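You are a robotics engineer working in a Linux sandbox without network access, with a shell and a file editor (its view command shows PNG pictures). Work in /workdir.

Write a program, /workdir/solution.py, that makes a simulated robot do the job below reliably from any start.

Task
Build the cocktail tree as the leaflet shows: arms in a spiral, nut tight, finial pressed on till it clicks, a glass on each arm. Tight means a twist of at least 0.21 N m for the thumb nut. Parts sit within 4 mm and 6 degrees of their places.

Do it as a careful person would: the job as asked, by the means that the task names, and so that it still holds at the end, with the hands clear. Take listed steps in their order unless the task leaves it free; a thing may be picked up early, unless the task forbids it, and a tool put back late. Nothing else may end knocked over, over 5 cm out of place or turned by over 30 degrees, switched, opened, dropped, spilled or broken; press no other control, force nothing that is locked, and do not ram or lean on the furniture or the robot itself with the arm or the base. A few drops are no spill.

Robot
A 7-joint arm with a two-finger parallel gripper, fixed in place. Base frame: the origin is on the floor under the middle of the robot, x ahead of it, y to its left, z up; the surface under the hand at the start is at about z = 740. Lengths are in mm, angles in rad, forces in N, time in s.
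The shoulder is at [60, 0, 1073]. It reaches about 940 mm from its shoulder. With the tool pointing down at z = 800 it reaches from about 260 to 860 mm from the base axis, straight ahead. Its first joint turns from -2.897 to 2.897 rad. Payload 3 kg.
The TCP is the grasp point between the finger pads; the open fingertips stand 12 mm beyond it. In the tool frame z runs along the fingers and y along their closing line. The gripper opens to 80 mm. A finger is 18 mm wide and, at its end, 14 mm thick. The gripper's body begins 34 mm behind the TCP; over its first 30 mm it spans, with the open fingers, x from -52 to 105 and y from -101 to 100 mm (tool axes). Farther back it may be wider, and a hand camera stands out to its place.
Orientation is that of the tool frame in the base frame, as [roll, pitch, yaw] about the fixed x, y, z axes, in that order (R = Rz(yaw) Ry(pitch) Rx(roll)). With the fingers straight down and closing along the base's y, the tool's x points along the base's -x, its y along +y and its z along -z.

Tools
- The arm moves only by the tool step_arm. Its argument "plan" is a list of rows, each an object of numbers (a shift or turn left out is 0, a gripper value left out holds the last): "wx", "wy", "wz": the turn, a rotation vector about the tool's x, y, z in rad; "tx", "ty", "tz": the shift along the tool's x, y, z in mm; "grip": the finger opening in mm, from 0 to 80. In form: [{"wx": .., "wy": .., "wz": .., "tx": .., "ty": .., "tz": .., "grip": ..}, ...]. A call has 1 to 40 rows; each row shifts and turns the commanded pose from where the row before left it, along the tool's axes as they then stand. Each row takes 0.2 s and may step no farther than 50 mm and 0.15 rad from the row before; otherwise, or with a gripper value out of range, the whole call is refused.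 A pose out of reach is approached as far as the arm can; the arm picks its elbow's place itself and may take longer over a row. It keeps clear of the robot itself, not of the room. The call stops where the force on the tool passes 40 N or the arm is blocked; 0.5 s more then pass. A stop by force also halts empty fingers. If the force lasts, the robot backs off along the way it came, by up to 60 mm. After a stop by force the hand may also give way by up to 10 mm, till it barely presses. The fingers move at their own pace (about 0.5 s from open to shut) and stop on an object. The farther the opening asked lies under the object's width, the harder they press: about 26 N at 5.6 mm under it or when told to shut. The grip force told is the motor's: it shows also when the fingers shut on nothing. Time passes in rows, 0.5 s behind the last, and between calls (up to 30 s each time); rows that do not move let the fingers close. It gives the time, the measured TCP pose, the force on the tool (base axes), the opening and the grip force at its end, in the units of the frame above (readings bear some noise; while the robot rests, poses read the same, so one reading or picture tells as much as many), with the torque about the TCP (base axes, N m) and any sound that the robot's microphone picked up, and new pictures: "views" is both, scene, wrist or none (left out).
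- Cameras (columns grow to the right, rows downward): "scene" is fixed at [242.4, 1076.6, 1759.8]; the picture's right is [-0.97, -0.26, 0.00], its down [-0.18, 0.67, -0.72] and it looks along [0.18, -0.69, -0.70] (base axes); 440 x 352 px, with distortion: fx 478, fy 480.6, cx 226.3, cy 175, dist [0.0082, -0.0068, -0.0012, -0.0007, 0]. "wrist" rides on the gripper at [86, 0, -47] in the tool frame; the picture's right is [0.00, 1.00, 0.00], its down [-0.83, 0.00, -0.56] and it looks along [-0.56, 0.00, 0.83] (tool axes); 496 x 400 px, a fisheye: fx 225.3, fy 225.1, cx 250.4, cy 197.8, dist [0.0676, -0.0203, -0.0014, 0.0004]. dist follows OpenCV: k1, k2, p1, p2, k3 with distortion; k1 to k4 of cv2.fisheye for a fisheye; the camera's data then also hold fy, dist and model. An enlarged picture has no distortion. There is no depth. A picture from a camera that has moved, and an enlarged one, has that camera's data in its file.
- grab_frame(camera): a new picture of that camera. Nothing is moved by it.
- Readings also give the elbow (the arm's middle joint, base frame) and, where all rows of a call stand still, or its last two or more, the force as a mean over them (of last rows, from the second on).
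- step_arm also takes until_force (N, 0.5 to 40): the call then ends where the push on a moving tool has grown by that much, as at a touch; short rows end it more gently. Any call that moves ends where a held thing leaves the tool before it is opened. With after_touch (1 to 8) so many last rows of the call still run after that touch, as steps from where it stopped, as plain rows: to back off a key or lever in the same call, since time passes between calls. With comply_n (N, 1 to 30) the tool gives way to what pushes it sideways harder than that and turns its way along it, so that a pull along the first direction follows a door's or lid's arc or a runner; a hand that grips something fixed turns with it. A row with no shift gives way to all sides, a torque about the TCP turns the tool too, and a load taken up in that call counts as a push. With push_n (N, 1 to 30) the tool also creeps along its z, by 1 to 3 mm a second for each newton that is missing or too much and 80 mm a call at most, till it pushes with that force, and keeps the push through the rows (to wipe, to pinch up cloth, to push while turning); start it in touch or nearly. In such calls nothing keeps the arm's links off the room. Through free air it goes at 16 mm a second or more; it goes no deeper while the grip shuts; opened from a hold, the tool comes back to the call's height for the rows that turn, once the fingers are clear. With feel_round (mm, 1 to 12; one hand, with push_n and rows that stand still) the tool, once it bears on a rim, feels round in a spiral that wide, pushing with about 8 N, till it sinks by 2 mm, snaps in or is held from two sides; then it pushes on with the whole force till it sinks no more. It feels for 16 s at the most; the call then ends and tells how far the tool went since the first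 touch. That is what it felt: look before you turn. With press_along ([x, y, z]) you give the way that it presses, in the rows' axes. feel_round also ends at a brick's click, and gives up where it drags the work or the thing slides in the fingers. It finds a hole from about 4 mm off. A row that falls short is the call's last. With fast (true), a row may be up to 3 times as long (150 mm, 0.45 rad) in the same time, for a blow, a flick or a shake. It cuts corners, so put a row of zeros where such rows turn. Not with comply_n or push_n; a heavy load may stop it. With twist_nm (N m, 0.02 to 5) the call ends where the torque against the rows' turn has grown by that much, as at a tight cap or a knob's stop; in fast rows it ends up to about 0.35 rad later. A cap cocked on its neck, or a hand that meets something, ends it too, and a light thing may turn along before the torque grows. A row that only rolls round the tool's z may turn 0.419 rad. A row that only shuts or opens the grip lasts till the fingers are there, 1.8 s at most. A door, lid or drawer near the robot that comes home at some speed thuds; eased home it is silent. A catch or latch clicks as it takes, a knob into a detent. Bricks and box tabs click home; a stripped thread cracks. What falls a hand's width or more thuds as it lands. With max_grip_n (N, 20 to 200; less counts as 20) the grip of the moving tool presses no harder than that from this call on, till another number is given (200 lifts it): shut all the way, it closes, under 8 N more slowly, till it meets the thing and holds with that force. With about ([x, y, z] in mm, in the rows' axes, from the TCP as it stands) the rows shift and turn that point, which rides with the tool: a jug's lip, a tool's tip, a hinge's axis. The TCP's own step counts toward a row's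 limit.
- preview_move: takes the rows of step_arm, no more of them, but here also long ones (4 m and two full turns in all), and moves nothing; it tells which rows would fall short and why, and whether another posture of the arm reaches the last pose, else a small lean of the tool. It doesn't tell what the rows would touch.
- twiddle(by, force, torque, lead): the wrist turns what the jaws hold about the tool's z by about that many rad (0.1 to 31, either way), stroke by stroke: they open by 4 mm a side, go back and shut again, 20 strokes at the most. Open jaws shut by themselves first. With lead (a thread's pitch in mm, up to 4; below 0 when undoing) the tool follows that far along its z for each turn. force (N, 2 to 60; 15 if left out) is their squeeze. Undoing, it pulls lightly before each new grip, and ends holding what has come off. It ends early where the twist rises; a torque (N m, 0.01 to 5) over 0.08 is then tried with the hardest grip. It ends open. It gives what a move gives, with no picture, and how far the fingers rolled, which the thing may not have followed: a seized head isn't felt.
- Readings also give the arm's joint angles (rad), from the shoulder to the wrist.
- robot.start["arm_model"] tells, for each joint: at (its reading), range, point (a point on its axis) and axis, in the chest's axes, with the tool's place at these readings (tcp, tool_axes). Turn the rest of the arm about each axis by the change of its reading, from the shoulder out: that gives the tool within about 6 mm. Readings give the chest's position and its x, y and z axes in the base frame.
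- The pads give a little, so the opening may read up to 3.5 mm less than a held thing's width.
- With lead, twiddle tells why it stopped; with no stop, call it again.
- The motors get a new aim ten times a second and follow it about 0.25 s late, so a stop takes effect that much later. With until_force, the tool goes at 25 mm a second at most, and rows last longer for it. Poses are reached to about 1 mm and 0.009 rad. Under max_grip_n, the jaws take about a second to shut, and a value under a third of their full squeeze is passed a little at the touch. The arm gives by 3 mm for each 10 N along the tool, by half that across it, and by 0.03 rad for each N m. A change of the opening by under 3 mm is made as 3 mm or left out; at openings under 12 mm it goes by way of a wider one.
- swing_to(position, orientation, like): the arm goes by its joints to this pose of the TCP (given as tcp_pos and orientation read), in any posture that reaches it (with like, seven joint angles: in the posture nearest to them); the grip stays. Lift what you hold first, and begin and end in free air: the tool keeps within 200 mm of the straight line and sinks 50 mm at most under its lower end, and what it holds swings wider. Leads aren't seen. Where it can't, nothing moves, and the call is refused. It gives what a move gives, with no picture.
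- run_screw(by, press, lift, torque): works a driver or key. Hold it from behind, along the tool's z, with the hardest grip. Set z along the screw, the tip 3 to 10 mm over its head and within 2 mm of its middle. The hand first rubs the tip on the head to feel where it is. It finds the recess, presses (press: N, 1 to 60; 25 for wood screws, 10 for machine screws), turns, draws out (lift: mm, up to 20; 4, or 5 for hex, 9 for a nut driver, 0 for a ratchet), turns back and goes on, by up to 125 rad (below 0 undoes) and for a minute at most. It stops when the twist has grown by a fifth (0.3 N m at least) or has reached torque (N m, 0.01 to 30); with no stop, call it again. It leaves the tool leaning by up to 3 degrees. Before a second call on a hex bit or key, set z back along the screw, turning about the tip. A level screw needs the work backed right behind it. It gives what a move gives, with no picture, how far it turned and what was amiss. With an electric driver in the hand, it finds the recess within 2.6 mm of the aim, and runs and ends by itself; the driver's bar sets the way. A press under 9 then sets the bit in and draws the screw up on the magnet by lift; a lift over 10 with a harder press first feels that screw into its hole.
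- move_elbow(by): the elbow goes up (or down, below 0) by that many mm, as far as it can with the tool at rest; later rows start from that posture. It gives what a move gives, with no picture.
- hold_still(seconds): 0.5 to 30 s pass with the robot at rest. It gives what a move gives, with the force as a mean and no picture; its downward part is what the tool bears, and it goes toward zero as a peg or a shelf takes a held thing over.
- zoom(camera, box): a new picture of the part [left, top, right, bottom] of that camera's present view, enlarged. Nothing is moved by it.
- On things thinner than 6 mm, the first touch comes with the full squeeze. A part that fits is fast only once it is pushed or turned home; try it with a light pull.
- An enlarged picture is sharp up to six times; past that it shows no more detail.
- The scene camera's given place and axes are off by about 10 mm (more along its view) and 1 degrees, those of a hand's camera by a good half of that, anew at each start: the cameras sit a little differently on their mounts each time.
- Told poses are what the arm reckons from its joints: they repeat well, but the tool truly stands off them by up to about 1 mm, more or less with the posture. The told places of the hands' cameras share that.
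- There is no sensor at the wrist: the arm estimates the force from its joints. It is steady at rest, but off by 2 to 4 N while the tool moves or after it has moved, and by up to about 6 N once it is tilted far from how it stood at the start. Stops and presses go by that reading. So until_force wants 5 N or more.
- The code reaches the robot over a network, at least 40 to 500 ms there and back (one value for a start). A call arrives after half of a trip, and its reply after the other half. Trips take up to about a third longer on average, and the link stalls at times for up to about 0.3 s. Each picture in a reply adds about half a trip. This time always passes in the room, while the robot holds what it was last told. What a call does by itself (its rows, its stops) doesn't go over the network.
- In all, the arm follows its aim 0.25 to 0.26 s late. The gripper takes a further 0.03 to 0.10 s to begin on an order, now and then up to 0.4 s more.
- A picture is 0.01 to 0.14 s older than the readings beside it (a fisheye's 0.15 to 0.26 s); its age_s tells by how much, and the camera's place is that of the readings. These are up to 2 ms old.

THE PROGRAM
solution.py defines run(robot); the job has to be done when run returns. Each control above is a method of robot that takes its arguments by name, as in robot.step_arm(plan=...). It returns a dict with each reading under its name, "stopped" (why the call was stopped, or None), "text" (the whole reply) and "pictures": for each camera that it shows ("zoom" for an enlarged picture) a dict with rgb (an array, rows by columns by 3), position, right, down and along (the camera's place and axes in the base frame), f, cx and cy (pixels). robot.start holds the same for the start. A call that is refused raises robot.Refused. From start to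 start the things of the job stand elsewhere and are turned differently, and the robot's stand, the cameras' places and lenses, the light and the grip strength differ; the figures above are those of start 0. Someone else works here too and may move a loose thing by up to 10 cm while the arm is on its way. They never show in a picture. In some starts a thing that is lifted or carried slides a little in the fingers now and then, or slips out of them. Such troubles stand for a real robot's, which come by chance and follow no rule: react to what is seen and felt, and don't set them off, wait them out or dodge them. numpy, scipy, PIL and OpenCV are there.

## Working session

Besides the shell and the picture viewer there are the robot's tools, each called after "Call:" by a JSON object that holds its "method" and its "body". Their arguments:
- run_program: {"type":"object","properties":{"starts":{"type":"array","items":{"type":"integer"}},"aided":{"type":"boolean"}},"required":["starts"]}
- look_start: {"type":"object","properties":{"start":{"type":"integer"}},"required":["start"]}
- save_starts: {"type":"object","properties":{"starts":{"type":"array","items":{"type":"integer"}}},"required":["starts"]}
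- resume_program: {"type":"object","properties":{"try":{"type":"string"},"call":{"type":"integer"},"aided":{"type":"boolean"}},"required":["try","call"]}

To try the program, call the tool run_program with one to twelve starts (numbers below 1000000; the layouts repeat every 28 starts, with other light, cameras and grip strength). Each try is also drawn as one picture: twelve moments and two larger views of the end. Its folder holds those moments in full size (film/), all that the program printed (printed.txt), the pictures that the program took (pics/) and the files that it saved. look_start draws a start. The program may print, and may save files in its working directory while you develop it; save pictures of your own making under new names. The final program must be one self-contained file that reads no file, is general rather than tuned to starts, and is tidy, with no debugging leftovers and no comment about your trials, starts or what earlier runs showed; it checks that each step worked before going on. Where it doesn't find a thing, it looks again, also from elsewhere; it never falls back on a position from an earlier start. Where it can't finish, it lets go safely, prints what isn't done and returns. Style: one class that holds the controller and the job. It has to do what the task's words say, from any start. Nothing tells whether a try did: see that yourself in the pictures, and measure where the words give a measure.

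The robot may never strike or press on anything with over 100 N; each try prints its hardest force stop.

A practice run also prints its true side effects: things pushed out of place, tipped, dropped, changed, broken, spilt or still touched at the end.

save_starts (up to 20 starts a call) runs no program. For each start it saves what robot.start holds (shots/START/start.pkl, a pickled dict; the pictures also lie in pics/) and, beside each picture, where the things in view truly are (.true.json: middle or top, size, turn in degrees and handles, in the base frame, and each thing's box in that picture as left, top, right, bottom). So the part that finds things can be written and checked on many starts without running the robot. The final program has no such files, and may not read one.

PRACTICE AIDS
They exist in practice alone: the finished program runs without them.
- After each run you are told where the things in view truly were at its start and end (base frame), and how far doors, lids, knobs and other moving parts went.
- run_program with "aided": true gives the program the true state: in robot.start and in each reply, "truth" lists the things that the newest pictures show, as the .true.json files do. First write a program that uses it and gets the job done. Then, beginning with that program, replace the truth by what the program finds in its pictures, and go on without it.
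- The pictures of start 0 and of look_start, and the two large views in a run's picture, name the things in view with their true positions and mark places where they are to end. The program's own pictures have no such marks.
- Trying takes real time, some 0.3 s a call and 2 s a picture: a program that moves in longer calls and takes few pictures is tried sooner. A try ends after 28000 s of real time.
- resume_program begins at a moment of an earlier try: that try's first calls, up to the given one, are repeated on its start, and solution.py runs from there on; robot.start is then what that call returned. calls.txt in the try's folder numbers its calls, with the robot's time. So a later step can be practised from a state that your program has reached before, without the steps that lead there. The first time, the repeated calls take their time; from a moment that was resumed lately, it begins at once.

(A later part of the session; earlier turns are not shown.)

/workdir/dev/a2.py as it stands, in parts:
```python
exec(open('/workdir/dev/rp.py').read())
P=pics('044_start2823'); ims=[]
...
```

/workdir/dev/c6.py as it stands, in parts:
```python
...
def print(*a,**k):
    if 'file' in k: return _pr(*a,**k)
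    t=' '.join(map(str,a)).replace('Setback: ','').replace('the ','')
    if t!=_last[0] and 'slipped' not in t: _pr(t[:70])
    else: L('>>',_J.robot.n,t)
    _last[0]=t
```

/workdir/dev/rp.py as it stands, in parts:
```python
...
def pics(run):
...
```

```bash
cd /workdir; cat src/e_ctl*
```

```text
class CocktailTree:
    """The controller and the job. A setback raises RuntimeError, and the step is tried anew."""

    def __init__(self, robot):
        self.robot = robot
        self.reply = robot.start
        self.lens = robot.start["pictures"]["wrist"]
        self.tint = table_tint(self.lens["rgb"])
        self.mount = np.zeros(6)
        self.foot = self.room = None
        self.first_angle = 0.0
        self.parts, self.doubted, self.balked, self.built = [], [], [], []
        self.held = None
        self.at_tree = self.clicked = self.fell_short = False
        joints = self.reply["joint angles"]
        self.yaw = joints[0] + joints[2] - joints[6]
        self.adopt_pose()

    # ---------------------------------------------------------------- motion

    @property
    def tcp(self):
        return np.array(self.reply["tcp_pos"], float)

    @property
    def gap(self):
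        return self.reply["finger_gap"]

    def call(self, control, **arguments):
        self.reply = getattr(self.robot, control)(**arguments)
        self.clicked |= any(note.startswith("heard") and ("snap" in note or "click" in note)
                            for note in self.reply["text"].splitlines())
        return self.reply

    def adopt_pose(self):
        """Takes the measured pose for the commanded one, as the arm does after a stop."""
        self.aim, self.axes = self.tcp, read_axes(self.reply)
        self.yaw += wrap(bearing(self.axes[:, 1]) - PI / 2 - self.yaw)
        self.tilt = np.arctan2(self.axes[:, 2] @ heading(self.yaw), -self.axes[2, 2])

    def rows_through(self, poses, step):
        """Rows that lead through (position, yaw, tilt) poses; the aim goes to the last."""
        rows = []
        for pose in poses:
            start = np.r_[self.aim, self.yaw, self.tilt]
            way = np.r_[pose] - start
            count = int(max(1, np.ceil(np.linalg.norm(way[:3]) / step), np.ceil(np.hypot(*way[3:]) / 0.13)))
            for i in range(1, count + 1):
                *position, self.yaw, self.tilt = start + way * i / count
                axes = hand_axes(self.yaw, self.tilt)
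                shift = (position - self.aim) @ self.axes
                spin = Rotation.from_matrix(self.axes.T @ axes).as_rotvec()
                rows.append(dict(zip(("tx", "ty", "tz", "wx", "wy", "wz"), map(float, (*shift, *spin)))))
                self.aim, self.axes = np.array(position), axes
        return rows

    def follow(self, poses, step=45.0, grip=None, **options):
        """Moves through the poses and tells whether the hand got to the last."""
        rows = self.rows_through(poses, step)
        if grip is not None:
            rows[0]["grip"] = float(grip)
        for first in range(0, len(rows), 40):
            reply = self.call("step_arm", plan=rows[first:first + 40], **options)
            self.fell_short = "out of reach" in reply["text"]
            if reply["stopped"] or self.fell_short:
                self.adopt_pose()
                return False
        return True

    def move(self, position, yaw=None, tilt=None, **options):
        pose = position, self.yaw if yaw is None else yaw, self.tilt if tilt is None else tilt
        return self.follow([pose], **options)

    def rise(self, height, **options):
        return self.move(self.aim + height * UP, **options)

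    def lower_to(self, z, force=8.0):
        """Goes straight down to a height; tells whether it got there without a touch."""
        return self.move(at_height(self.aim, z), step=5.0, until_force=force)

    def settle(self, position, yaw, tilt, point=np.zeros(3)):
        """Eases the hand to a pose close by, and works off the arm's own error at a point of the tool frame."""
        goal = position + hand_axes(yaw, tilt) @ point
        free = self.move(position, yaw, tilt, **({"until_force": 12} if position[2] < self.aim[2] - 8 else {}))
        for _ in range(2):
            miss = goal - self.tcp - read_axes(self.reply) @ point
            if free and np.linalg.norm(miss[:2]) > 0.55:
                free = self.move(self.aim + 0.7 * miss.clip(-2, 2))
        self.check_hold()
        if not free:
            raise RuntimeError("the hand met something at the tree")

        self.call("step_arm", plan=[{"grip": float(opening)}])

    def load(self):
        """The held part as balls in the tool frame."""
        points = self.held.origin + rims_of(self.held.kind) @ self.held.axes.T
        return np.column_stack([points, np.zeros(len(points))])

    def body_at(self, position, yaw, tilt, opening, swivel=0.3, loaded=False):
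        """The balls of the hand, its load and the forearm at a pose, and the reach to spare."""
        axes = hand_axes(yaw, tilt)
        limbs, spans = zip(*[forearm(position, axes, angle) for angle in (0, -swivel, swivel)])
        carried = [HAND, fingers(opening)] + ([self.load()] if loaded and self.held is not None else [])
        reach = min(STRETCHED - spans[0], apart(position - WRIST_BACK * axes[:, 2], SHOULDER) - FOLDED)
        return np.vstack([placed(np.vstack(carried), position, axes), *limbs]), reach

    def clearance(self, position, yaw, tilt, opening, columns, beneath=False):
        """How far the robot at a pose is from the columns, the room and the ends of its reach."""
        balls, reach = self.body_at(position, yaw, tilt, opening)
        twist = abs(yaw - bearing(position - SHOULDER) - PI / 4)
        return min(column_gaps(columns, balls, beneath).min(), room_gaps(self.room, balls).min() - 6, reach,
                   12 + 30 * max(0.0, 2.9 - twist), 18 + 40 * wrist_bend(position, hand_axes(yaw, tilt)))

    def travel(self, position, yaw, tilt, grip=None):
        """Goes to a pose in an arc about the robot, away from the walls and over all that stands in the way."""
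        self.raise_elbow()
        columns = self.obstacles()
        opening = max(self.gap, grip or 0)
        ends = np.array([[apart(p, SHOULDER), bearing(p - SHOULDER), p[2], *angles]
                         for p, *angles in ((self.aim, self.yaw, self.tilt), (position, yaw, tilt))])
        swing = np.hypot(yaw - self.yaw, tilt - self.tilt)
        count = int(np.ceil(max(apart(self.aim, position) / 36, swing / 0.125, 1)))
        poses = []
        for i, (radius, azimuth, z, *angles) in enumerate(np.linspace(*ends, count + 1)):
            point = round_robot(radius, azimuth, z)
            for _ in range(30):
                balls, reach = self.body_at(point, *angles, opening, 0.6, True)
                if i in (0, count) or (room_gaps(self.room, balls).min() > 25 and reach > 0):
                    break
                inward = round_robot(400, bearing(self.foot - SHOULDER), z) - point
                point = point + 8 * unit(inward)
            poses.append((point + max(0.0, clear_lift(columns, balls)) * UP, *angles))
        heights = ndimage.maximum_filter1d([pose[0][2] for pose in poses], 3)
        poses = [(at_height(point, z), *angles) for (point, *angles), z in zip(poses, heights)]
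        arrived = self.follow(poses + [(position, yaw, tilt)], grip=grip)
        self.check_hold()
        if not arrived:
            raise RuntimeError("the arm was stopped on its way")
        self.raise_elbow()

    def raise_elbow(self):
        """Brings the elbow back over the line to the hand if it has wandered aside."""
        if abs((self.reply["elbow"] - SHOULDER) @ heading(bearing(self.aim - SHOULDER) + PI / 2)) > 120:
            self.call("move_elbow", by=200)
            self.adopt_pose()
        if np.linalg.norm(self.aim - self.tcp) > 2.0:
            self.adopt_pose()

    def unwind(self, stuck=False):
        """Undoes a twist of the upper arm or the wrist by a swing high above the table.

        A shoulder that has turned right round comes back only while the upper arm swings from behind it to the front.
        """
        here, middle = bearing(self.aim - SHOULDER), bearing(self.foot - SHOULDER)
        close_by = round_robot(np.clip(apart(self.aim, SHOULDER), 420, 520), here, TABLE + 310)
        inner, outer = (round_robot(radius, middle, TABLE + 350) for radius in (510, 595))
        for start, end, yaw in ((close_by, close_by, np.clip(self.yaw, here - 1.5, here + 3.0)),
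                                (inner, outer, middle + PI / 4)):
            joints = self.reply["joint angles"]
            if abs(joints[2]) < 0.8 and abs(joints[4]) < 2.0 and not stuck:
                return
            try:
                self.travel(start, yaw, 0.0)
            except RuntimeError:
                if not self.fell_short or self.aim[2] < TABLE + 150:
                    raise
            azimuth, orientation = bearing(end - SHOULDER), Rotation.from_matrix(hand_axes(yaw, 0.0)).as_euler("xyz")
            try:
                self.call("swing_to", position=end.tolist(), orientation=orientation.tolist(),
                          like=np.array([azimuth, 0.0, 0.0, 2.3, 0.0, 0.9, azimuth - yaw]).tolist())
            except self.robot.Refused:
                continue
            self.yaw, stuck = yaw, False
            self.adopt_pose()
            self.check_hold()

    # ---------------------------------------------------------------- seeing

    def view_of(self, picture):
        told = np.array(picture["position"], float), picture_axes(picture)
        tool = told[1] @ CAMERA_AXES.T
        rgb = picture["rgb"].astype(np.float32)
        view = Record(told=told, tool=tool, tcp=told[0] - tool @ CAMERA_PLACE, gap=self.gap, rgb=rgb,
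                      tone=cv2.GaussianBlur(np.sqrt(rgb), (0, 0), 0.8),
                      focus=np.array([picture["f"], picture.get("fy", picture["f"])]),
                      centre=np.array([picture["cx"], picture["cy"]]),
                      dist=picture["dist"] if picture.get("model") == "fisheye" else None)
        return mounted(view, self.mount)

    def look(self):
        return self.view_of(self.robot.grab_frame(camera="wrist")["pictures"]["wrist"])

    def look_closely(self, *balls):
        """An enlarged picture that holds the balls, each a centre and a radius."""
        tool = read_axes(self.reply)
        lens = self.view_of(self.lens)
        lens.eye, lens.axes = posed(self.tcp + tool @ CAMERA_PLACE, tool @ CAMERA_AXES, self.mount)
        rim = np.vstack([lens.axes.T[:2], -lens.axes.T[:2]])
        pixels = project(lens, np.vstack([centre + radius * rim for centre, radius in balls]))
        size = np.array(lens.rgb.shape[1::-1])
        middle = (pixels.min(0) + pixels.max(0)) / 2
        half = np.clip(np.ptp(pixels, axis=0) / 2, 38, 150)
        middle = np.clip(middle, half, size - half)
        box = [int(edge) for edge in (*(middle - half), *(middle + half))]
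        return self.view_of(self.robot.zoom(camera="wrist", box=box)["pictures"]["zoom"])

    def look_at_part(self, kind, origin, axes, slack):
        """An enlarged picture of a part at a pose, with some room about it."""
        radius, height = BULK[kind]
        if kind == "arm":
            return self.look_closely((origin + axes @ [0, 0, 6], HUB_RADIUS + slack),
                                     (origin + axes @ [ARM_SPAN, 0, 6], CUP_RADIUS + slack))
        middle = origin + (kind != "finial") * height / 2 * axes[:, 2]
        return self.look_closely((middle, np.hypot(radius, height / 2) + slack))

    def bring_camera(self, point, back, z, yaw, tilt):
        """Takes the camera to a level distance behind a point, with the TCP at a height."""
        eye = hand_axes(yaw, tilt) @ posed(CAMERA_PLACE, CAMERA_AXES, self.mount)[0]
        self.travel(at_height(point - back * heading(yaw) - eye, z), yaw, tilt)

    def take_stock(self):
        view = self.look()
        kind, _ = STEPS[min(len(self.built), len(STEPS) - 1)]
        lost = kind if sum(not part.tipped for part in self.loose(kind)) < self.needed(kind) else None
        for part in self.parts:
            part.score *= self.needed(part.kind) > 0
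        self.parts = spot_parts(view, self.tint, self.room, self.tree(self.built), self.parts, lost)
        return view

    # -------------------------------------------------- the tree and the table

    def seat(self, kind, tier):
        """Where a part belongs on the tree."""
        angle = self.first_angle + tier * 2 * PI / TIERS
        place = self.foot + (COLLAR_TOP + tier * (ARM_HEIGHT + SPACER_HEIGHT)) * UP
        shift = {"arm": 0 * UP, "spacer": ARM_HEIGHT * UP, "nut": ARM_HEIGHT * UP,
                 "finial": (TABLE + FINIAL_HOME - BALL_RADIUS - place[2]) * UP,
                 "glass": ARM_SPAN * heading(angle) + CUP_FLOOR * UP}[kind]
        return new_part(kind, place + shift, angle)

    def tree(self, steps):
        """The columns of the tree with these steps done."""
        x, y, _ = self.foot
        return np.vstack([[x, y, FOOT_RADIUS, TABLE + FOOT_EDGE + 6, TABLE],
                          [x, y, HUB_RADIUS, TABLE + STUD_TOP, TABLE],
                          *[columns_of(self.seat(*step)) for step in steps]])

    def obstacles(self, *besides):
        parts = [part for part in self.parts if not any(part is other for other in besides)]
        return np.vstack([self.tree(self.built), *map(columns_of, parts)])

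    def find_foot(self):
        """Spots the tree's foot, from further places if need be."""
        foot = spot_foot(self.view_of(self.lens), self.tint)
        self.move(at_height(self.aim, max(self.aim[2], TABLE + 310)))
        for azimuth in (0.0, 0.4, -0.4, 0.0):
            if foot is None:
                self.move(round_robot(400, azimuth, TABLE + 340), azimuth, -0.2)
                foot = spot_foot(self.look(), self.tint)
        if foot is None:
            raise RuntimeError("the tree's foot is not in sight")
        self.foot = foot
        self.room = Record(origin=foot, axes=turn(bearing(foot - SHOULDER) * UP), low=[-200, -320], high=[200, 320],
                           walls=[], leaflet=None)
        self.unwind()

    def calibrate(self):
        """Finds how the camera sits on its mount, and the foot's exact place, from all round the foot."""
        azimuth = bearing(self.foot - SHOULDER)
        views = []
        for spin, back, height in ((-1.7, 95, 270), (0, 12, 260), (0, 130, 320), (1.7, 95, 270), (2.6, 10, 260)):
            self.bring_camera(self.foot, back, TABLE + height, azimuth + spin, 0.0)
            views.append(self.look_closely((self.foot + 8 * UP, 90), (self.foot + 190 * UP, 30)))
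        mount, foot, agreeing = fit_mount(views, self.foot)
        if agreeing < 4:
            self.foot = foot if agreeing > 1 else self.foot
            raise RuntimeError("the pictures of the foot do not agree")
        self.mount, self.foot = mount, foot

    def read_hexagon(self):
        """Lets the first arm point along that flat of the pole which best faces the robot."""
        home = bearing(SHOULDER - self.foot)
        self.bring_camera(self.foot, 0, TABLE + STUD_TOP + 70, self.yaw, -0.2)
< truncated lines 286-581 >
...each_for(other))

    def take(self, kind):
        """Gets a part of a kind into the hand, first shifting it if it lies awkwardly."""
        for _ in range(6):
            part = self.choose(kind)
            if self.plan_grasp(part).clearance < LEAST_CLEARANCE:
                self.unblock(part)
            part, grasp = self.reach_for(part)
            if not grasp.spare and not part.tipped:
                return self.grab(part, grasp)
            self.shift(part, grasp)
        raise RuntimeError(f"the {kind} cannot be brought to a handy place")

    def make_room(self):
        """Shifts the parts that the growing tree would put out of the hand's reach."""
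        for kind in GRIPS:
            turns = [i for i, step in enumerate(STEPS) if step[0] == kind]
            for part, index in zip(self.loose(kind), turns):
                if kind == "finial" and apart(part.place, self.foot) < 260:
                    part, _ = self.reach_for(part)
                now, later = (max(self.best_grasp(part, self.tree(STEPS[:count]), spare).clearance
                                  for spare in (False, True)) for count in (0, index))
                if later < min(14, now - 1):
                    self.shift(*self.reach_for(part))

    # -------------------------------------------------------- building the tree

    def held_frame(self):
        tool = read_axes(self.reply)
        return self.tcp + tool @ self.held.origin, tool @ self.held.axes

    def look_in_hand(self):
        """Measures how the part sits between the fingers; one that sits badly is to be taken anew."""
        held = self.held
        origin, axes = self.held_frame()
        view = self.look_at_part(held.kind, origin, axes, 12)
        ranges, lever = ([5, 0.8, 6, 0.01, 0.12, 0.015], 50) if held.kind == "arm" else ([3, 0.8, 6, 0.02, 0.12, 0], 20)
        fit = locate([view], OUTLINES[held.kind], origin, axes, ranges, 1.2, lever)
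        if fit.share < 0.72:
            wide = locate([view], OUTLINES[held.kind], origin, axes, np.array(ranges) * [3, 1, 3, 1, 3, 1], 1.8, lever)
            fit = wide if wide.share > fit.share + 0.08 else fit
        if fit.share >= LEAST_SHARE[held.kind]:
            tool = read_axes(self.reply)
            held.origin, held.axes = (fit.origin - self.tcp) @ tool, tool.T @ fit.axes
        low, high = GRIPS[held.kind].leans
        if fit.share < LEAST_SHARE[held.kind] or not low < self.holding_pose(self.foot, 0.0)[2] < high:
            self.regrip()

    def regrip(self):
        self.held.astray = True
        raise RuntimeError(f"the {self.held.kind} sits badly in the fingers")

    def holding_pose(self, origin, yaw):
        """The hand pose that has the held part upright at a place; an arm takes its turn from yaw too."""
        tilt = np.arctan2(-self.held.axes[0, 2], -self.held.axes[2, 2])
        if self.held.kind == "arm":
            yaw -= wrap(bearing(hand_axes(0.0, tilt) @ self.held.axes[:, 0]) - PI)
        return origin - hand_axes(yaw, tilt) @ self.held.origin, yaw, tilt

    def align(self, origin, yaw):
        """Brings the held part upright to a place close by."""
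        self.settle(*self.holding_pose(origin, yaw), self.held.origin)

    def sink(self, z, force):
        """Lowers the held part to a height or a touch; gives how far above that height it is."""
        self.lower_to(self.aim[2] + z - self.held_frame()[0][2], force)
        self.check_hold()
        return self.held_frame()[0][2] - z

    def threaded(self, z, force):
        """Lowers the held part along the pole, and gives the height at which it is then seen."""
        self.sink(z, force)
        self.look_in_hand()
        return self.held_frame()[0][2]

    def over_stud(self, yaw):
        """Measures the stud's place with the hand turned as it will be there, and brings the part over it."""
        position, turned, tilt = self.holding_pose(self.foot + (STUD_TOP + 28) * UP, yaw)
        self.bring_camera(self.foot, 15, position[2], turned, tilt)
        view = self.look_closely((self.foot + STUD_TOP * UP, 16))
        fit = locate([view], stud_outline, self.foot, LEVEL, [6, 6, 0.2, 0, 0, 0], 0.4)
        if fit.share < 0.58:
            self.refind_tree()
            raise RuntimeError("the stud is not where it was")
        self.foot = at_height(fit.origin, TABLE)
        self.at_tree = True
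        self.move(*self.holding_pose(self.foot + (STUD_TOP + 28) * UP, yaw))
        self.check_hold()
        self.look_in_hand()
        self.align(self.foot + (STUD_TOP + 4) * UP, yaw)

    def let_go(self, opening):
        self.release(opening)
        self.rise(60)

    def fit_arm(self, seat):
        yaw = workable(seat.angle + PI, self.foot)
        self.over_stud(yaw)
        if self.threaded(TABLE + STUD_FOOT + 3, 8.0) > TABLE + STUD_FOOT + 12:
            raise RuntimeError("the arm's hub caught on the stud")
        self.align(self.foot + (STUD_FOOT + 3) * UP, yaw)
        if self.threaded(max(TABLE + HEX_TOP - 7, seat.place[2] + 1), 10.0) > TABLE + HEX_TOP - 1.5:
            raise RuntimeError("the arm's hub caught on the pole")
        for _ in range(3):
            if self.sink(min(seat.place[2] + 0.5, self.held_frame()[0][2]), 12.0) < 4:
                break
            self.look_in_hand()
            self.align(at_height(self.foot, self.held_frame()[0][2] + 1), yaw)
        self.let_go(GRIPS["arm"].opening)

    def fit_spacer(self, _seat):
        """Threads the spacer on until the stud is close under the hand's body, and lets it slide down the pole."""
        self.over_stud(bearing(self.foot - SHOULDER))
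        self.lower_to(TABLE + STUD_TOP - 29.5, 10.0)
        self.check_hold()
        if self.held_frame()[0][2] > TABLE + STUD_FOOT + 3:
            raise RuntimeError("the spacer caught on the stud")
        self.let_go(GRIPS["spacer"].opening)

    def fit_nut(self, seat):
        self.over_stud(bearing(self.foot - SHOULDER))
        if self.sink(seat.place[2] + 4, 7.0) > 9:
            raise RuntimeError("the nut caught on the stud")
        self.let_go(GRIPS["nut"].opening)

    def tighten(self, seat, nut):
        """Runs the nut down the stud until it stands the twist, and sees that it is home."""
        grip, yaw = GRIPS["nut"], bearing(self.foot - SHOULDER)
        position = at_height(nut.origin, max(nut.origin[2], seat.place[2]) + grip.height)
        self.travel(position + 60 * UP, yaw, 0.0, grip=grip.opening)
        self.settle(position, yaw, 0.0)
        for _ in range(4):
            stopped = self.call("twiddle", by=17, force=15, torque=NUT_TORQUE, lead=THREAD_PITCH)["stopped"]
            self.adopt_pose()
            if stopped:
                break
        self.move(at_height(self.aim, seat.place[2] + grip.height))
        tight = any(self.twist_stood() >= NUT_TIGHT for _ in range(3))
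        self.let_go(grip.opening)
        nut = self.find_on_tree(seat)
        if not tight or nut is None or nut.origin[2] > seat.place[2] + 3:
            raise RuntimeError("the nut is not tight yet")

    def twist_stood(self):
        """The twist that the nut stands under the hardest grip, told against the open hand's readings."""
        def torque():
            self.follow([(self.aim, self.yaw - 0.025, 0.0)] * 4)
            return self.reply["moment"][2]

        self.set_grip(GRIPS["nut"].opening)
        free = np.mean([torque() for _ in range(3)])
        self.set_grip(0)
        return np.mean([torque() for _ in range(6)]) - free

    def roomiest_yaw(self, origin, opening, columns):
        """The yaw at which the hand is clearest of the columns while it has its part at a place."""
        def room(yaw):
            return self.clearance(*self.holding_pose(origin, yaw), opening, columns)

        yaw = max(workable(ALL_ROUND, origin), key=lambda yaw: min(room(yaw), 22) - abs(yaw - self.yaw))
        if room(yaw) < LEAST_CLEARANCE / 2:
            self.regrip()
        return yaw

    def fit_finial(self, seat):
        """Sets the finial's neck on the stud, feeling about if it catches, and presses it down."""
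        home, opening = seat.place[2] + BALL_RADIUS, GRIPS["finial"].opening
        above = self.foot + (STUD_TOP + NECK_END) * UP
        arms = np.vstack([columns_of(self.seat("arm", tier)) for tier in range(TIERS)])
        yaw = self.roomiest_yaw(at_height(self.foot, home), opening, arms)
        self.travel(*self.holding_pose(above + 22 * UP, yaw))
        self.at_tree, self.clicked = True, False
        for ahead, aside in ((0, 0), (1.5, 0), (-1.5, 0), (0, 1.5), (0, -1.5)):
            self.look_in_hand()
            self.align(above + ahead * heading(yaw) + aside * heading(yaw + PI / 2) + 4 * UP, yaw)
            if self.sink(home - 2, 8.0) < 6:
                break
            self.rise(8)
        else:
            self.refind_tree()
            raise RuntimeError("the finial caught on the stud")
        if not self.clicked:
            self.sink(home - 12, 24.0)
        self.let_go(opening)

    def press_home(self, finial):
        """Presses the finial from above with the shut fingertips."""
        yaw, top = bearing(self.foot - SHOULDER), finial.origin + (BALL_RADIUS + 12) * UP
        self.travel(top + 30 * UP, yaw, 0.0, grip=0)
        self.settle(top + 12 * UP, yaw, 0.0)
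        self.lower_to(top[2] - 16, 32.0)
        self.rise(50)
        if not self.clicked:
            raise RuntimeError("the finial does not click")

    def fit_glass(self, seat):
        yaw = self.roomiest_yaw(seat.place, 62, self.obstacles())
        self.travel(*self.holding_pose(seat.place + 62 * UP, yaw))
        view = self.look_closely((seat.place, CUP_RADIUS + 16))
        fit = locate([view], cup_outline, seat.place - CUP_FLOOR * UP, LEVEL, [10, 10, 1.5, 0.02, 0.02, 0], 1.2)
        if fit.share < 0.55:
            self.refind_tree()
            raise RuntimeError("the arm's cup is not where it should be")
        self.first_angle += wrap(bearing(fit.origin - self.foot) - seat.angle)
        floor = fit.origin + CUP_FLOOR * UP
        self.look_in_hand()
        yaw = self.roomiest_yaw(floor, 62, self.obstacles())
        self.travel(*self.holding_pose(floor + 62 * UP, yaw))
        self.at_tree = True
        self.align(floor + 14 * UP, yaw)
        if self.sink(floor[2] - 1.5, 6.0) > 6:
            raise RuntimeError("the glass caught on the cup's rim")
        self.let_go(62)

    def find_on_tree(self, seat):
        """Looks for a part on its seat, from several sides if need be; gives its fit, or None."""
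        origin = seat.place + {"finial": BALL_RADIUS, "nut": 4.0, "arm": 1.5}.get(seat.kind, 0.0) * UP
        axes = turn(seat.angle * UP)
        spin, lever = {"arm": (0.11, 50), "nut": (0.27, 15)}.get(seat.kind, (0, 25))
        for aside in (None, 0.0, 1.2, -1.2):
            if aside is not None:
                self.bring_camera(seat.place, 70, TABLE + STUD_TOP + 65, bearing(self.foot - SHOULDER) + aside, 0.0)
            view = self.look_at_part(seat.kind, origin, axes, 10)
            ranges = [2.5, 2.5, 6, 0, 0.1 * (seat.kind == "arm"), spin]
            fit = locate([view], OUTLINES[seat.kind], origin, axes, ranges, 1.3, lever)
            if fit.share > LEAST_SHARE[seat.kind] and np.linalg.norm(fit.origin - origin) < 6.5:
                return fit
        return None

    def do_step(self, kind, tier):
        """Puts a part on the tree, unless an earlier attempt has left it there, and makes it fast."""
        fit = self.find_on_tree(self.seat(kind, tier)) if self.at_tree and self.held is None else None
        if fit is None:
            self.at_tree = False
            if self.held is None:
                self.take(kind)
            getattr(self, f"fit_{kind}")(self.seat(kind, tier))
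            fit = self.find_on_tree(self.seat(kind, tier))
        if fit is None:
            self.refind_tree()
            raise RuntimeError(f"the {kind} is not on its seat")
        if kind == "arm":
            self.first_angle += wrap(bearing(fit.axes[:, 0]) - self.seat(kind, tier).angle)
        elif kind == "nut":
            self.tighten(self.seat(kind, tier), fit)
        elif kind == "finial" and not self.clicked:
            self.press_home(fit)
        self.at_tree = False
        self.built.append((kind, tier))

    # ---------------------------------------------------------------- the job

    def recover(self, afresh=False):
        """Draws the hand up and out of a setback, and looks at the table; afresh, it sets its part down."""
        self.adopt_pose()
        if self.foot is None:
            return
        stuck = self.fell_short
        load = 0.0 if self.held is None else self.aim[2] - self.held_frame()[0][2] + 10
        clear = TABLE + (STUD_TOP + 45 + load if apart(self.aim, self.foot) < 130 else 180)
        self.rise(max(0.0, clear - self.aim[2]))
        self.check_hold()
        if self.aim[2] > clear - 25 and (stuck or self.held is not None):
            self.unwind(stuck)
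        if self.held is not None and (self.held.astray or afresh):
            self.at_tree = False
            self.put_down()
        elif self.held is None and self.parts:
            self.take_stock()

    def persist(self, action, *arguments):
        for attempt in range(ATTEMPTS):
            try:
                if attempt:
                    self.recover(afresh=attempt % 4 == 0)
                return action(*arguments)
            except (RuntimeError, ValueError, cv2.error, self.robot.Refused) as setback:
                reason = setback
                print(f"Setback: {reason}.")
        raise RuntimeError(reason)

    def withdraw(self):
        """Sets down whatever is in the hand and draws the hand back from the table."""
        if self.held is not None:
            self.put_down()
        azimuth = bearing(self.foot - SHOULDER)
        self.travel(round_robot(380, azimuth, TABLE + 320), azimuth, 0.0, grip=80)

    def build(self):
        try:
            for action in (self.find_foot, self.calibrate, self.read_hexagon, self.survey, self.make_room):
                self.persist(action)
            for step in STEPS:
                self.persist(self.do_step, *step)
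            print("The cocktail tree is built.")
        except RuntimeError as setback:
            missing = [kind if kind in ("nut", "finial") else f"{kind} {tier + 1}"
                       for kind, tier in STEPS if (kind, tier) not in self.built]
            print(f"Stopped, as {setback}. Not done: {', '.join(missing)}.")
        if self.foot is not None:
            try:
                self.persist(self.recover)
                self.persist(self.withdraw)
            except RuntimeError as setback:
                print(f"The hand could not draw back, as {setback}.")
                if self.held is not None:
                    self.lower_to(TABLE + fingertip_height(self.tilt))
                    self.let_go(self.held.grasp.opening)


def run(robot):
    CocktailTree(robot).build()
```

```bash
cd /workdir; sed -n 284,584p src/e_ctl.py
```

```text
        home = bearing(SHOULDER - self.foot)
        self.bring_camera(self.foot, 0, TABLE + STUD_TOP + 70, self.yaw, -0.2)
        view = self.look_closely((self.foot + HEX_TOP * UP, 15))
        fit = locate([view], pole_outline, self.foot, LEVEL, [4, 4, 0.2, 0, 0, 0.55], 0.45, 7)
        if fit.share < 0.62:
            self.bring_camera(self.foot, 0, self.aim[2], workable(self.yaw + 1.2, self.foot), -0.2)
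            raise RuntimeError("the pole's flats are not to be seen")
        self.first_angle = home + wrap(bearing(fit.axes[:, 0]) - home, PI / 3)

    def refind_tree(self):
        """Finds the tree's place and turn anew, in case it has been moved."""
        self.bring_camera(self.foot, 40, TABLE + 310, workable(self.yaw + 0.8, self.foot), 0.0)
        view = self.look_closely((self.foot, 180))
        rim = locate([view], foot_outline, self.foot, LEVEL, [112, 112, 0.5, 0, 0, 0], 4.0)
        if rim.share > 0.5:
            self.foot = at_height(rim.origin, TABLE)
        arms = [self.seat(*step) for step in self.built if step[0] == "arm"]
        if not arms:
            return self.read_hexagon()
        fit = locate([view], arm_outline, *frame_of(arms[-1]), [3, 3, 3, 0, 0.05, 0.8], 2.0, 80)
        if fit.share > 0.45:
            self.first_angle += wrap(bearing(fit.axes[:, 0]) - arms[-1].angle)

    def look_out(self, along, across, yaw):
        """Takes stock from high above a place that is given in the table's frame."""
        room = self.room
        point = room.origin + room.axes @ [along, np.clip(across, room.low[1] + 180, room.high[1] - 180), 0]
        point = round_robot(min(apart(point, SHOULDER), 680), bearing(point - SHOULDER), TABLE + 310)
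        self.travel(point, bearing(room.axes[:, 0]) + yaw, -0.3, grip=80)
        return self.take_stock()

    def survey(self):
        """Charts the room and lists the loose parts."""
        views = []
        for lookout in LOOKOUTS:
            views.append(self.look_out(*lookout))
            if len(views) > 1:
                self.room = chart_room(views, self.tint, self.foot)
            if len(views) >= 4 and all(len(self.loose(kind)) >= self.needed(kind) for kind in GRIPS):
                break

    def needed(self, kind):
        return sum(step[0] == kind for step in STEPS[len(self.built):])

    def loose(self, kind):
        """The loose parts of a kind, nearest the tree first; doubtful ones come last."""
        def doubts(part):
            return sum(other.kind == kind and apart(other.place, part.place) < 15 for other in self.doubted)

        parts = [part for part in self.parts if part.kind == kind and doubts(part) < 2]
        return sorted(parts, key=lambda part: (doubts(part), apart(columns_of(part), self.foot).min()))

    def search(self, kind):
        for lookout in LOOKOUTS:
            if len(self.loose(kind)) < self.needed(kind):
                self.look_out(*lookout)
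        if not self.loose(kind):
            self.doubted = []
            raise RuntimeError(f"no {kind} is in sight")

    # ---------------------------------------------------------- taking parts

    def approach(self, position, yaw, tilt, opening, columns, sideways):
        """Where the hand hovers, told from a grasp, and its clearance from there: from above, or in under the arms."""
        if not sideways:
            return 65 * UP, self.clearance(position, yaw, tilt, opening, columns)
        outward = np.sign(heading(yaw) @ (position - self.foot)) * heading(yaw)
        hover = max(45.0, BY_THE_TREE + 10 - apart(position, self.foot)) * outward + 15 * UP
        clearance = self.clearance(position + hover, yaw, tilt, opening, columns)
        for share in np.linspace(0, 0.8, 5):
            if clearance > -12:
                clearance = min(clearance, self.clearance(position + share * hover, yaw, tilt, opening, columns, True))
        return hover, clearance

    def best_grasp(self, part, columns, spare=False, sideways=False):
        """The clearest grasp that lets a part go on the tree; a spare grasp only serves to shift it."""
        def rated(rank, yaw, tilt):
            along, opening, _, tilts = holds[rank]
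            position = grip_place(part, along, yaw, tilt) if opening else hook_place(cup_of(part), yaw, tilt)
            hover, clearance = self.approach(position, yaw, tilt, opening, columns, sideways and opening > 0)
            eye = position + hover + hand_axes(yaw, tilt) @ CAMERA_PLACE
            balks = sum(apart(other.position, position) < 15 and np.hypot(other.yaw - yaw, other.tilt - tilt) < 0.4
                        for other in self.balked)
            merit = min(clearance, 22) + 100 * min(clearance - LEAST_CLEARANCE, 0)
            merit -= 20 * abs(tilt - tilts[0]) + 1.5 * abs(yaw - self.yaw) + 30 * balks + 10 * rank
            merit -= 25 * screened(eye, part.place + 8 * UP, columns, 6.0)
            merit -= 15 * (crosswise and abs(np.sin(yaw - part.angle)) > 0.3)
            return Record(position=position, yaw=yaw, tilt=tilt, opening=opening, hover=hover,
                          clearance=clearance, spare=spare, rank=rank, merit=merit)

        holds = holds_of(part, spare)
        crosswise = spare and part.exact and (part.tipped == 1 or part.kind == "finial")
        grasps = sorted((rated(rank, yaw, tilt) for rank, (*_, yaws, tilts) in enumerate(holds)
                         for tilt, yaw in product(tilts, workable(part.angle + np.array(yaws), part.place))),
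                        key=lambda grasp: -grasp.merit)
        if spare and grasps[0].clearance < LEAST_CLEARANCE:
            grasps += [rated(near.rank, near.yaw + spin, np.clip(near.tilt + lean, min(SPARE_TILTS), max(SPARE_TILTS)))
                       for near, spin, lean in product(grasps[:8], (-0.09, 0, 0.09), (-0.06, 0, 0.06))]
        return max(grasps, key=lambda grasp: grasp.merit)

    def plan_grasp(self, part, ignored=None):
        columns = self.obstacles(part, ignored)
        grasp = self.best_grasp(part, columns)
        for sideways in (False, True)[:1 + self.by_the_tree(part)]:
            if grasp.clearance < LEAST_CLEARANCE:
                grasp = max(grasp, self.best_grasp(part, columns, True, sideways), key=lambda option: option.clearance)
        return grasp

    def by_the_tree(self, part):
        return bool(apart(columns_of(part), self.foot).min() < BY_THE_TREE)

    def choose(self, kind):
        """The next part of a kind: one that the tree will soon overhang, else the nearest that lies handily."""
        self.search(kind)
        for part in self.loose(kind):
            grasp = self.plan_grasp(part) if self.by_the_tree(part) else self.best_grasp(part, self.obstacles(part))
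            if grasp.clearance >= LEAST_CLEARANCE:
                return part
        return max(self.loose(kind), key=lambda part: min(self.plan_grasp(part).clearance, 15))

    def usable_grasp(self, part):
        grasp = self.plan_grasp(part)
        if grasp.clearance < 0:
            self.doubted.append(part)
            raise RuntimeError(f"the hand has no room to take the {part.kind}")
        return grasp

    def measure(self, part):
        """Corrects a loose part's record by a close look."""
        slack = 14 + BULK[part.kind][0] * (part.tipped and not part.exact)
        fit = locate_part(self.look_at_part(part.kind, *frame_of(part), slack), part)
        confirms = part.exact and fit.tipped == part.tipped and apart(fit.place, part.place) < 3
        if fit.share < LEAST_SHARE[part.kind] - 0.12 * confirms:
            part.score, part.exact = 0.0, False
            self.doubted.append(part)
            raise RuntimeError(f"the {part.kind} is not where it seemed")
        vars(part).update(vars(new_part(part.kind, fit.place, fit.angle, tipped=fit.tipped, exact=True)))

    def reach_for(self, part):
        """Brings the hand close to a part, looking on the way; gives the part as it now lies, and its grasp."""
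        self.unwind()
        grasp = self.usable_grasp(part)
        self.travel(at_height(grasp.position + grasp.hover, TABLE + 175), grasp.yaw, grasp.tilt, grip=grasp.opening)
        self.take_stock()
        near = [other for other in self.parts if other.kind == part.kind and apart(other.place, part.place) < 125]
        if not near:
            raise RuntimeError(f"the {part.kind} is no longer there")
        part = min(near, key=lambda other: apart(other.place, part.place))
        grasp = self.usable_grasp(part)
        for looks_left in (3, 2, 1, 0):
            self.travel(grasp.position + grasp.hover, grasp.yaw, grasp.tilt, grip=grasp.opening)
            if looks_left:
                self.measure(part)
                grasp = self.usable_grasp(part)
            turned = np.hypot(grasp.yaw - self.yaw, grasp.tilt - self.tilt)
            if turned < 0.35 and np.linalg.norm(grasp.position + grasp.hover - self.aim) < 25:
                break
        return part, grasp

    def close_in(self, part, grasp):
        near = grasp.position + 4 * UP
        self.move(grasp.position + 0.7 * grasp.hover, grasp.yaw, grasp.tilt, grip=grasp.opening)
        self.move(near, step=5.0, until_force=8)
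        if np.linalg.norm(self.aim - near) > 1.5 or not self.move(self.aim + grasp.position - self.tcp, until_force=10):
            self.doubted += [part] * any(apart(other.position, grasp.position) < 15 for other in self.balked)
            self.balked.append(grasp)
            raise RuntimeError("the fingers met something on their way in")

    def pinch(self, part, grasp):
        self.set_grip(0)
        width = self.gap if grasp.spare else GRIPS[part.kind].width
        if self.gap < EMPTY_GAP or abs(self.gap - width) > 4:
            self.set_grip(grasp.opening)
            raise RuntimeError(f"the fingers missed the {part.kind}")
        tool = read_axes(self.reply)
        origin, axes = frame_of(part)
        self.held = Record(kind=part.kind, angle=part.angle - self.yaw, width=min(self.gap, width + 1), grasp=grasp,
                           tipped=part.tipped * grasp.spare, astray=part.tipped or grasp.spare,
                           origin=(origin - self.tcp) @ tool * [1, grasp.spare, 1], axes=tool.T @ axes)
        self.parts = [other for other in self.parts if other is not part]

    def grab(self, part, grasp):
        """Takes a part; a hand that goes in under the arms backs out again, with the part or without."""
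        try:
            self.close_in(part, grasp)
            self.pinch(part, grasp)
        finally:
            if grasp.hover[:2].any():
                self.move(grasp.position + grasp.hover, step=15.0)

    def draw_out(self):
        """Draws the held part from under the tree's arms, so that it can be lifted."""
        load = placed(self.load(), self.aim, self.axes)
        if column_gaps(self.tree(self.built)[1:], load).min() < 5:
            short = ARM_SPAN + CUP_RADIUS + 10 - apart(load, self.foot).min()
            self.move(self.aim + short * heading(bearing(self.aim - self.foot)) + 3 * UP, step=15.0, until_force=15)

    def check_hold(self):
        """A gap that narrows under the grip tells that the part has shifted in the fingers, or has left them."""
        if self.held is None:
            return
        least = max(self.held.width - 5, EMPTY_GAP)
        if self.gap <= least or self.reply["grip_force"] < 8:
            self.set_grip(0)
        if self.gap > least:
            return
        if self.gap > EMPTY_GAP:
            self.held.width = self.gap
            self.regrip()
        kind, self.held = self.held.kind, None
        raise RuntimeError(f"the {kind} slipped out of the fingers")

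    def release(self, opening):
        self.set_grip(opening)
        self.held = None

    def open_spots(self, near):
        """Places on the table where the hand has room to work, the best first."""
        room = self.room
        grid = np.mgrid[room.low[0] + 70:room.high[0] - 140:25, room.low[1] + 140:room.high[1] - 140:25, :1]
        spots = room.origin + grid.reshape(3, -1).T @ room.axes.T
        spots = spots[(np.abs(apart(spots, SHOULDER) - 520) < 170) & (apart(spots, self.foot) > 240)]
        balls = np.column_stack([spots, np.zeros(len(spots))])
        free = np.minimum(column_gaps(self.obstacles(), balls), room_gaps(room, balls) - 40)
        return spots[np.argsort(0.1 * apart(spots, near) - free.clip(None, 130))]

    def resting_pose(self, spot, yaw):
        """The hand pose that has the held part on the table: as it lay, or righted as far as the camera allows."""
        held = self.held
        finial = held.kind == "finial"
        righted = np.clip(self.holding_pose(spot, yaw)[2] - finial * LYING["finial", 0].tip, -0.9, 0.9)
        as_it_lay = held.tipped or (finial and held.grasp.spare)
        for tilt in np.arange(held.grasp.tilt if as_it_lay else righted, -1.0, -0.03):
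            axes = hand_axes(yaw, tilt)
            height = max(fingertip_height(tilt), -placed(self.load(), 0, axes)[:, 2].min() - 1)
            if tilt < 0 or placed(HAND, height * UP, axes)[:, 2].min() > 7:
                break
        along = LYING[held.kind, held.tipped].along if held.tipped else 0.0
        return at_height(spot - axes @ (held.origin + along * held.axes[:, 2]), TABLE + height), yaw, tilt

    def put_down(self):
        """Sets the held part on an open spot, turned so that it is easy to take."""
        held, columns = self.held, self.obstacles()
        last = max(i for i, step in enumerate(STEPS) if step[0] == held.kind)
        crowded = np.vstack([columns, self.tree(STEPS[:last])])
        options = []
        for spot, aside in product(self.open_spots(self.aim)[:100], (1.0, -1.0, 0.0, 2.0, -2.0)):
            angle = bearing(SHOULDER - spot) + aside
            part = new_part(held.kind, spot, angle, tipped=held.tipped, score=0.9, exact=True)
            pose = self.resting_pose(spot, workable(angle - held.angle, spot))
            clearance = self.clearance(*pose, held.grasp.opening, columns)
            options.append((min(clearance, self.best_grasp(part, crowded).clearance), part, pose))
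            if options[-1][0] > 18:
                break
        _, part, (position, yaw, tilt) = max(options, key=lambda option: option[0])
        self.travel(position + 45 * UP, yaw, tilt)
        self.lower_to(position[2], 6.0)
        self.release(held.grasp.opening)
        self.rise(70)
        self.parts.append(part)

    def drag(self, arm, grasp):
        """Hooks the shut fingers into an arm's cup and draws it towards an open spot, standing up on the way."""
        self.parts = [other for other in self.parts if other is not arm]
        columns, cup = self.obstacles(), cup_of(arm)
        options = []
        for spot, ease in product(self.open_spots(cup)[:40], (1.0, 0.5, 0.0)):
            shift = (spot - cup) * min(1.0, 170 / apart(spot, cup))
            way = [(cup + share * shift, grasp.tilt * (1 - share * ease)) for share in np.linspace(0.2, 1, 5)]
            poses = [(hook_place(point, grasp.yaw, tilt), grasp.yaw, tilt) for point, tilt in way]
            track = np.array([[*point, 30.0] for point in np.linspace(cup, cup + shift, 10)])
            clearances = [self.clearance(*pose, 0, columns) for pose in poses]
            merit = min(column_gaps(columns, track).min(), 20, *clearances) + 0.1 * min(clearances[-1], 22)
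            options.append((merit, shift, poses))
        _, shift, poses = max(options, key=lambda option: option[0])
        self.close_in(arm, grasp)
        offset = self.aim - grasp.position
        self.follow([(position + offset, *angles) for position, *angles in poses], step=12.0, until_force=15)
        self.move(self.aim - 5 * unit(shift))
        self.rise(160)
        self.take_stock()

    def shift(self, part, grasp):
        """Brings a part that is under the hand to a handier place."""
        if grasp.opening:
            self.grab(part, grasp)
            self.draw_out()
            self.put_down()
        else:
            self.drag(part, grasp)

    def unblock(self, part):
        """Shifts the neighbour that is most in the way of taking a part."""
        options = [(min(self.plan_grasp(other).clearance, self.plan_grasp(part, other).clearance), other)
                   for other in self.parts if other is not part and apart(other.place, part.place) < 240]
        clearance, other = max(options, key=lambda option: option[0], default=(-np.inf, None))
        if clearance > max(self.plan_grasp(part).clearance + 1, 0):
            self.shift(*self.reach_for(other))

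    def take(self, kind):
        """Gets a part of a kind into the hand, first shifting it if it lies awkwardly."""
```

```bash
cd /workdir; ls runs/050_start2831 runs/050_start2831/film; sed -n 335,395p runs/050_start2831/calls.txt | cut -c1-220; cat dev/mkcold2.py; cat dev/rp.py | head -60
```

```text
runs/050_start2831:
calls.txt
film
film.png
pics
printed.txt
solution.py

runs/050_start2831/film:
00_0s.png
01_24s.png
02_80s.png
03_108s.png
04_154s.png
05_193s.png
06_272s.png
07_343s.png
08_485s.png
09_651s.png
10_880s.png
11_938s.png
335 581.4 s step_arm
336 582.3 s step_arm
337 584.3 s step_arm
338 585.4 s step_arm
339 586.4 s step_arm
340 586.5 s zoom
341 587.9 s step_arm
342 591.0 s step_arm
343 650.9 s twiddle
344 710.3 s twiddle
345 752.4 s twiddle
346 753.3 s step_arm
347 754.4 s step_arm
348 755.8 s step_arm
349 757.3 s step_arm
350 758.7 s step_arm
351 759.8 s step_arm
352 761.2 s step_arm
353 762.7 s step_arm
354 764.1 s step_arm
355 765.6 s step_arm
356 767.0 s step_arm
357 768.5 s step_arm
358 769.6 s step_arm
359 770.6 s step_arm
360 770.8 s zoom
361 775.3 s step_arm
362 775.5 s grab_frame
363 778.0 s step_arm
364 778.1 s zoom
365 782.6 s step_arm
366 782.7 s zoom
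367 784.8 s step_arm
368 787.2 s step_arm
369 788.1 s step_arm
370 789.6 s step_arm
371 793.5 s step_arm
372 794.4 s step_arm
373 795.3 s step_arm
374 795.4 s grab_frame
375 799.6 s step_arm
376 799.7 s grab_frame
377 802.3 s step_arm
378 802.4 s zoom
379 805.4 s step_arm
380 805.6 s zoom
381 807.1 s step_arm
382 809.6 s step_arm
383 810.4 s step_arm
384 812.0 s step_arm
385 815.9 s step_arm
386 816.1 s zoom
387 817.6 s step_arm
388 818.4 s step_arm
389 820.0 s step_arm
390 821.5 s step_arm
391 823.0 s step_arm
392 824.1 s step_arm
393 824.2 s zoom
394 827.6 s step_arm
395 827.8 s zoom
# mkcold2.py run:call:done:first[:steps] ... -> dev/c5.py (state rebuilt from a clean run's pictures)
exec(open('/workdir/dev/cold.py').read())
import base64
out=[]
for a in sys.argv[1:]:
    run,call,done,first,*k=a.split(':'); call,done=int(call),int(done)
    j,P,W=cold(run,done,float(first))
    W=[w for w in W if w[0]<=call]
    for n,f in W[:4]+W[-4:]: upd(j,mkview(loadpic(f),80,j.mount),None)
    j.parts=[p for p in j.parts if j.needed(p.kind)]
    j.lens['rgb']=j.lens['rgb'].astype(np.uint8)
    last=loadpic(P[max(n for n in P if n<=call)])
    out.append((vars(j),call,int(k[0]) if k else 1,mkview(last).tcp))
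    print(a,j.foot,' '.join(f'{p.kind[:2]}({p.place[0]:.0f},{p.place[1]:.0f})' for p in j.parts))
open('/workdir/dev/c5.py','w').write(f'''COLD={base64.b64encode(pickle.dumps(out))!r}
def run(robot):
    global _J
    S=pickle.loads(base64.b64decode(COLD)); r=robot.start
    st,call,k,_=min(S,key=lambda s:np.linalg.norm(s[3]-r['tcp_pos']))
    j=_J=CocktailTree.__new__(CocktailTree); vars(j).update(st); j.robot=Spy(robot,call); j.reply=r
    q=r['joint angles']; j.yaw=q[0]+q[2]-q[6]; j.adopt_pose(); L('joints',q,'elbow',r['elbow'])
    try:
        for _ in range(k): j.persist(j.do_step,*STEPS[len(j.built)]); print('DONE',j.built[-1])
    except RuntimeError as e: print('FAILED',e)
    j.persist(j.recover); j.persist(j.withdraw)
''')
# replay helpers: pictures of a run by call number
exec(open('/workdir/dev/tl.py').read())
import re
def pics(run):
    d=glob.glob(f'/workdir/runs/{run}')[0]; calls=[l.split() for l in open(d+'/calls.txt')]
    out={}
    for name,kind in(('zoom','zoom'),('grab_frame','wrist')):
        ns=[int(c[0]) for c in calls if c[-1]==name]
        fs=sorted(f[:-5] for f in glob.glob(d+f'/pics/*_{kind}.json') if not f.endswith('true.json') and not os.path.basename(f).startswith('000'))
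        if len(ns)!=len(fs): print('mismatch',run,name,len(ns),len(fs))
        out.update(zip(ns,fs))
    return out
def fits(run):
    gap=80
    for l in open(glob.glob(f'/workdir/runs/{run}')[0]+'/log.txt'):
        m=re.search(r' g([\d.]+) e',l)
        if m: gap=float(m[1])
        m=re.match(r'\s+fit (\d+) (\w+) (\S+) share (\S+) at \[(.*?)\] d\[(.*?)\] w\[(.*?)\]',l)
        if m: yield Record(n=int(m[1]),kind=m[2],fn=m[3],share=float(m[4]),at=np.array(m[5].split(),float),d=np.array(m[6].split(),float),w=np.array(m[7].split(),float),gap=gap)
def mount_of(run): return pickle.load(open(sorted(glob.glob(f'/workdir/runs/{run}/state_*.pkl'),key=lambda f:int(f.split('_')[-1][:-4]))[-1],'rb'))['mount']
def gaps_of(run):
    out={}
    for l in open(f'/workdir/runs/{run}/log.txt'):
        m=re.match(r'(\d+) t.* g([\d.]+) e',l)
        if m: out[int(m[1])]=float(m[2])
    return out
def wides(run):
    P=pics(run); G=gaps_of(run); S=pickle.load(open(sorted(glob.glob(f'/workdir/runs/{run}/state_*.pkl'),key=lambda f:int(f.split('_')[-1][:-4]))[-1],'rb'))
    for n,f in sorted(P.items()):
        if f.endswith('wrist') and n>12:
            yield n,f,mkview(loadpic(f),G[max(k for k in G if k<n)],S['mount']),S
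```

```bash
cd /workdir; sed -n 395,420p runs/050_start2831/calls.txt; cat > /tmp/m.py <<'E'
exec(open('/workdir/dev/rp.py').read())
P=pics('050_start2831')
ns=[n for n in sorted(P) if 360<=n<=425]
print(ns)
ims=[]
for n in ns[:16]:
    im=cv2.imread(P[n]+'.png'); im=cv2.resize(im,(400,330)); cv2.putText(im,str(n),(5,20),0,0.7,(0,0,255),2); ims.append(im)
while len(ims)%4: ims.append(ims[0]*0)
cv2.imwrite('/workdir/v/m.png',np.vstack([np.hstack(ims[i:i+4]) for i in range(0,len(ims),4)]))
E
python3 /tmp/m.py
```

```text
395 827.8 s zoom
396 829.1 s step_arm
397 830.5 s step_arm
398 831.4 s step_arm
399 832.2 s step_arm
400 834.3 s step_arm
401 835.4 s step_arm
402 836.2 s step_arm
403 836.4 s grab_frame
404 837.6 s zoom
405 839.0 s step_arm
406 840.4 s step_arm
407 842.5 s step_arm
408 843.6 s step_arm
409 844.4 s step_arm
410 844.6 s grab_frame
411 845.5 s zoom
412 846.9 s step_arm
413 848.3 s step_arm
414 849.1 s step_arm
415 850.0 s step_arm
416 852.1 s step_arm
417 853.1 s step_arm
418 854.0 s step_arm
419 854.3 s grab_frame
420 855.2 s zoom
[360, 362, 364, 366, 374, 376, 378, 380, 386, 393, 395, 403, 404, 410, 411, 419, 420]
```

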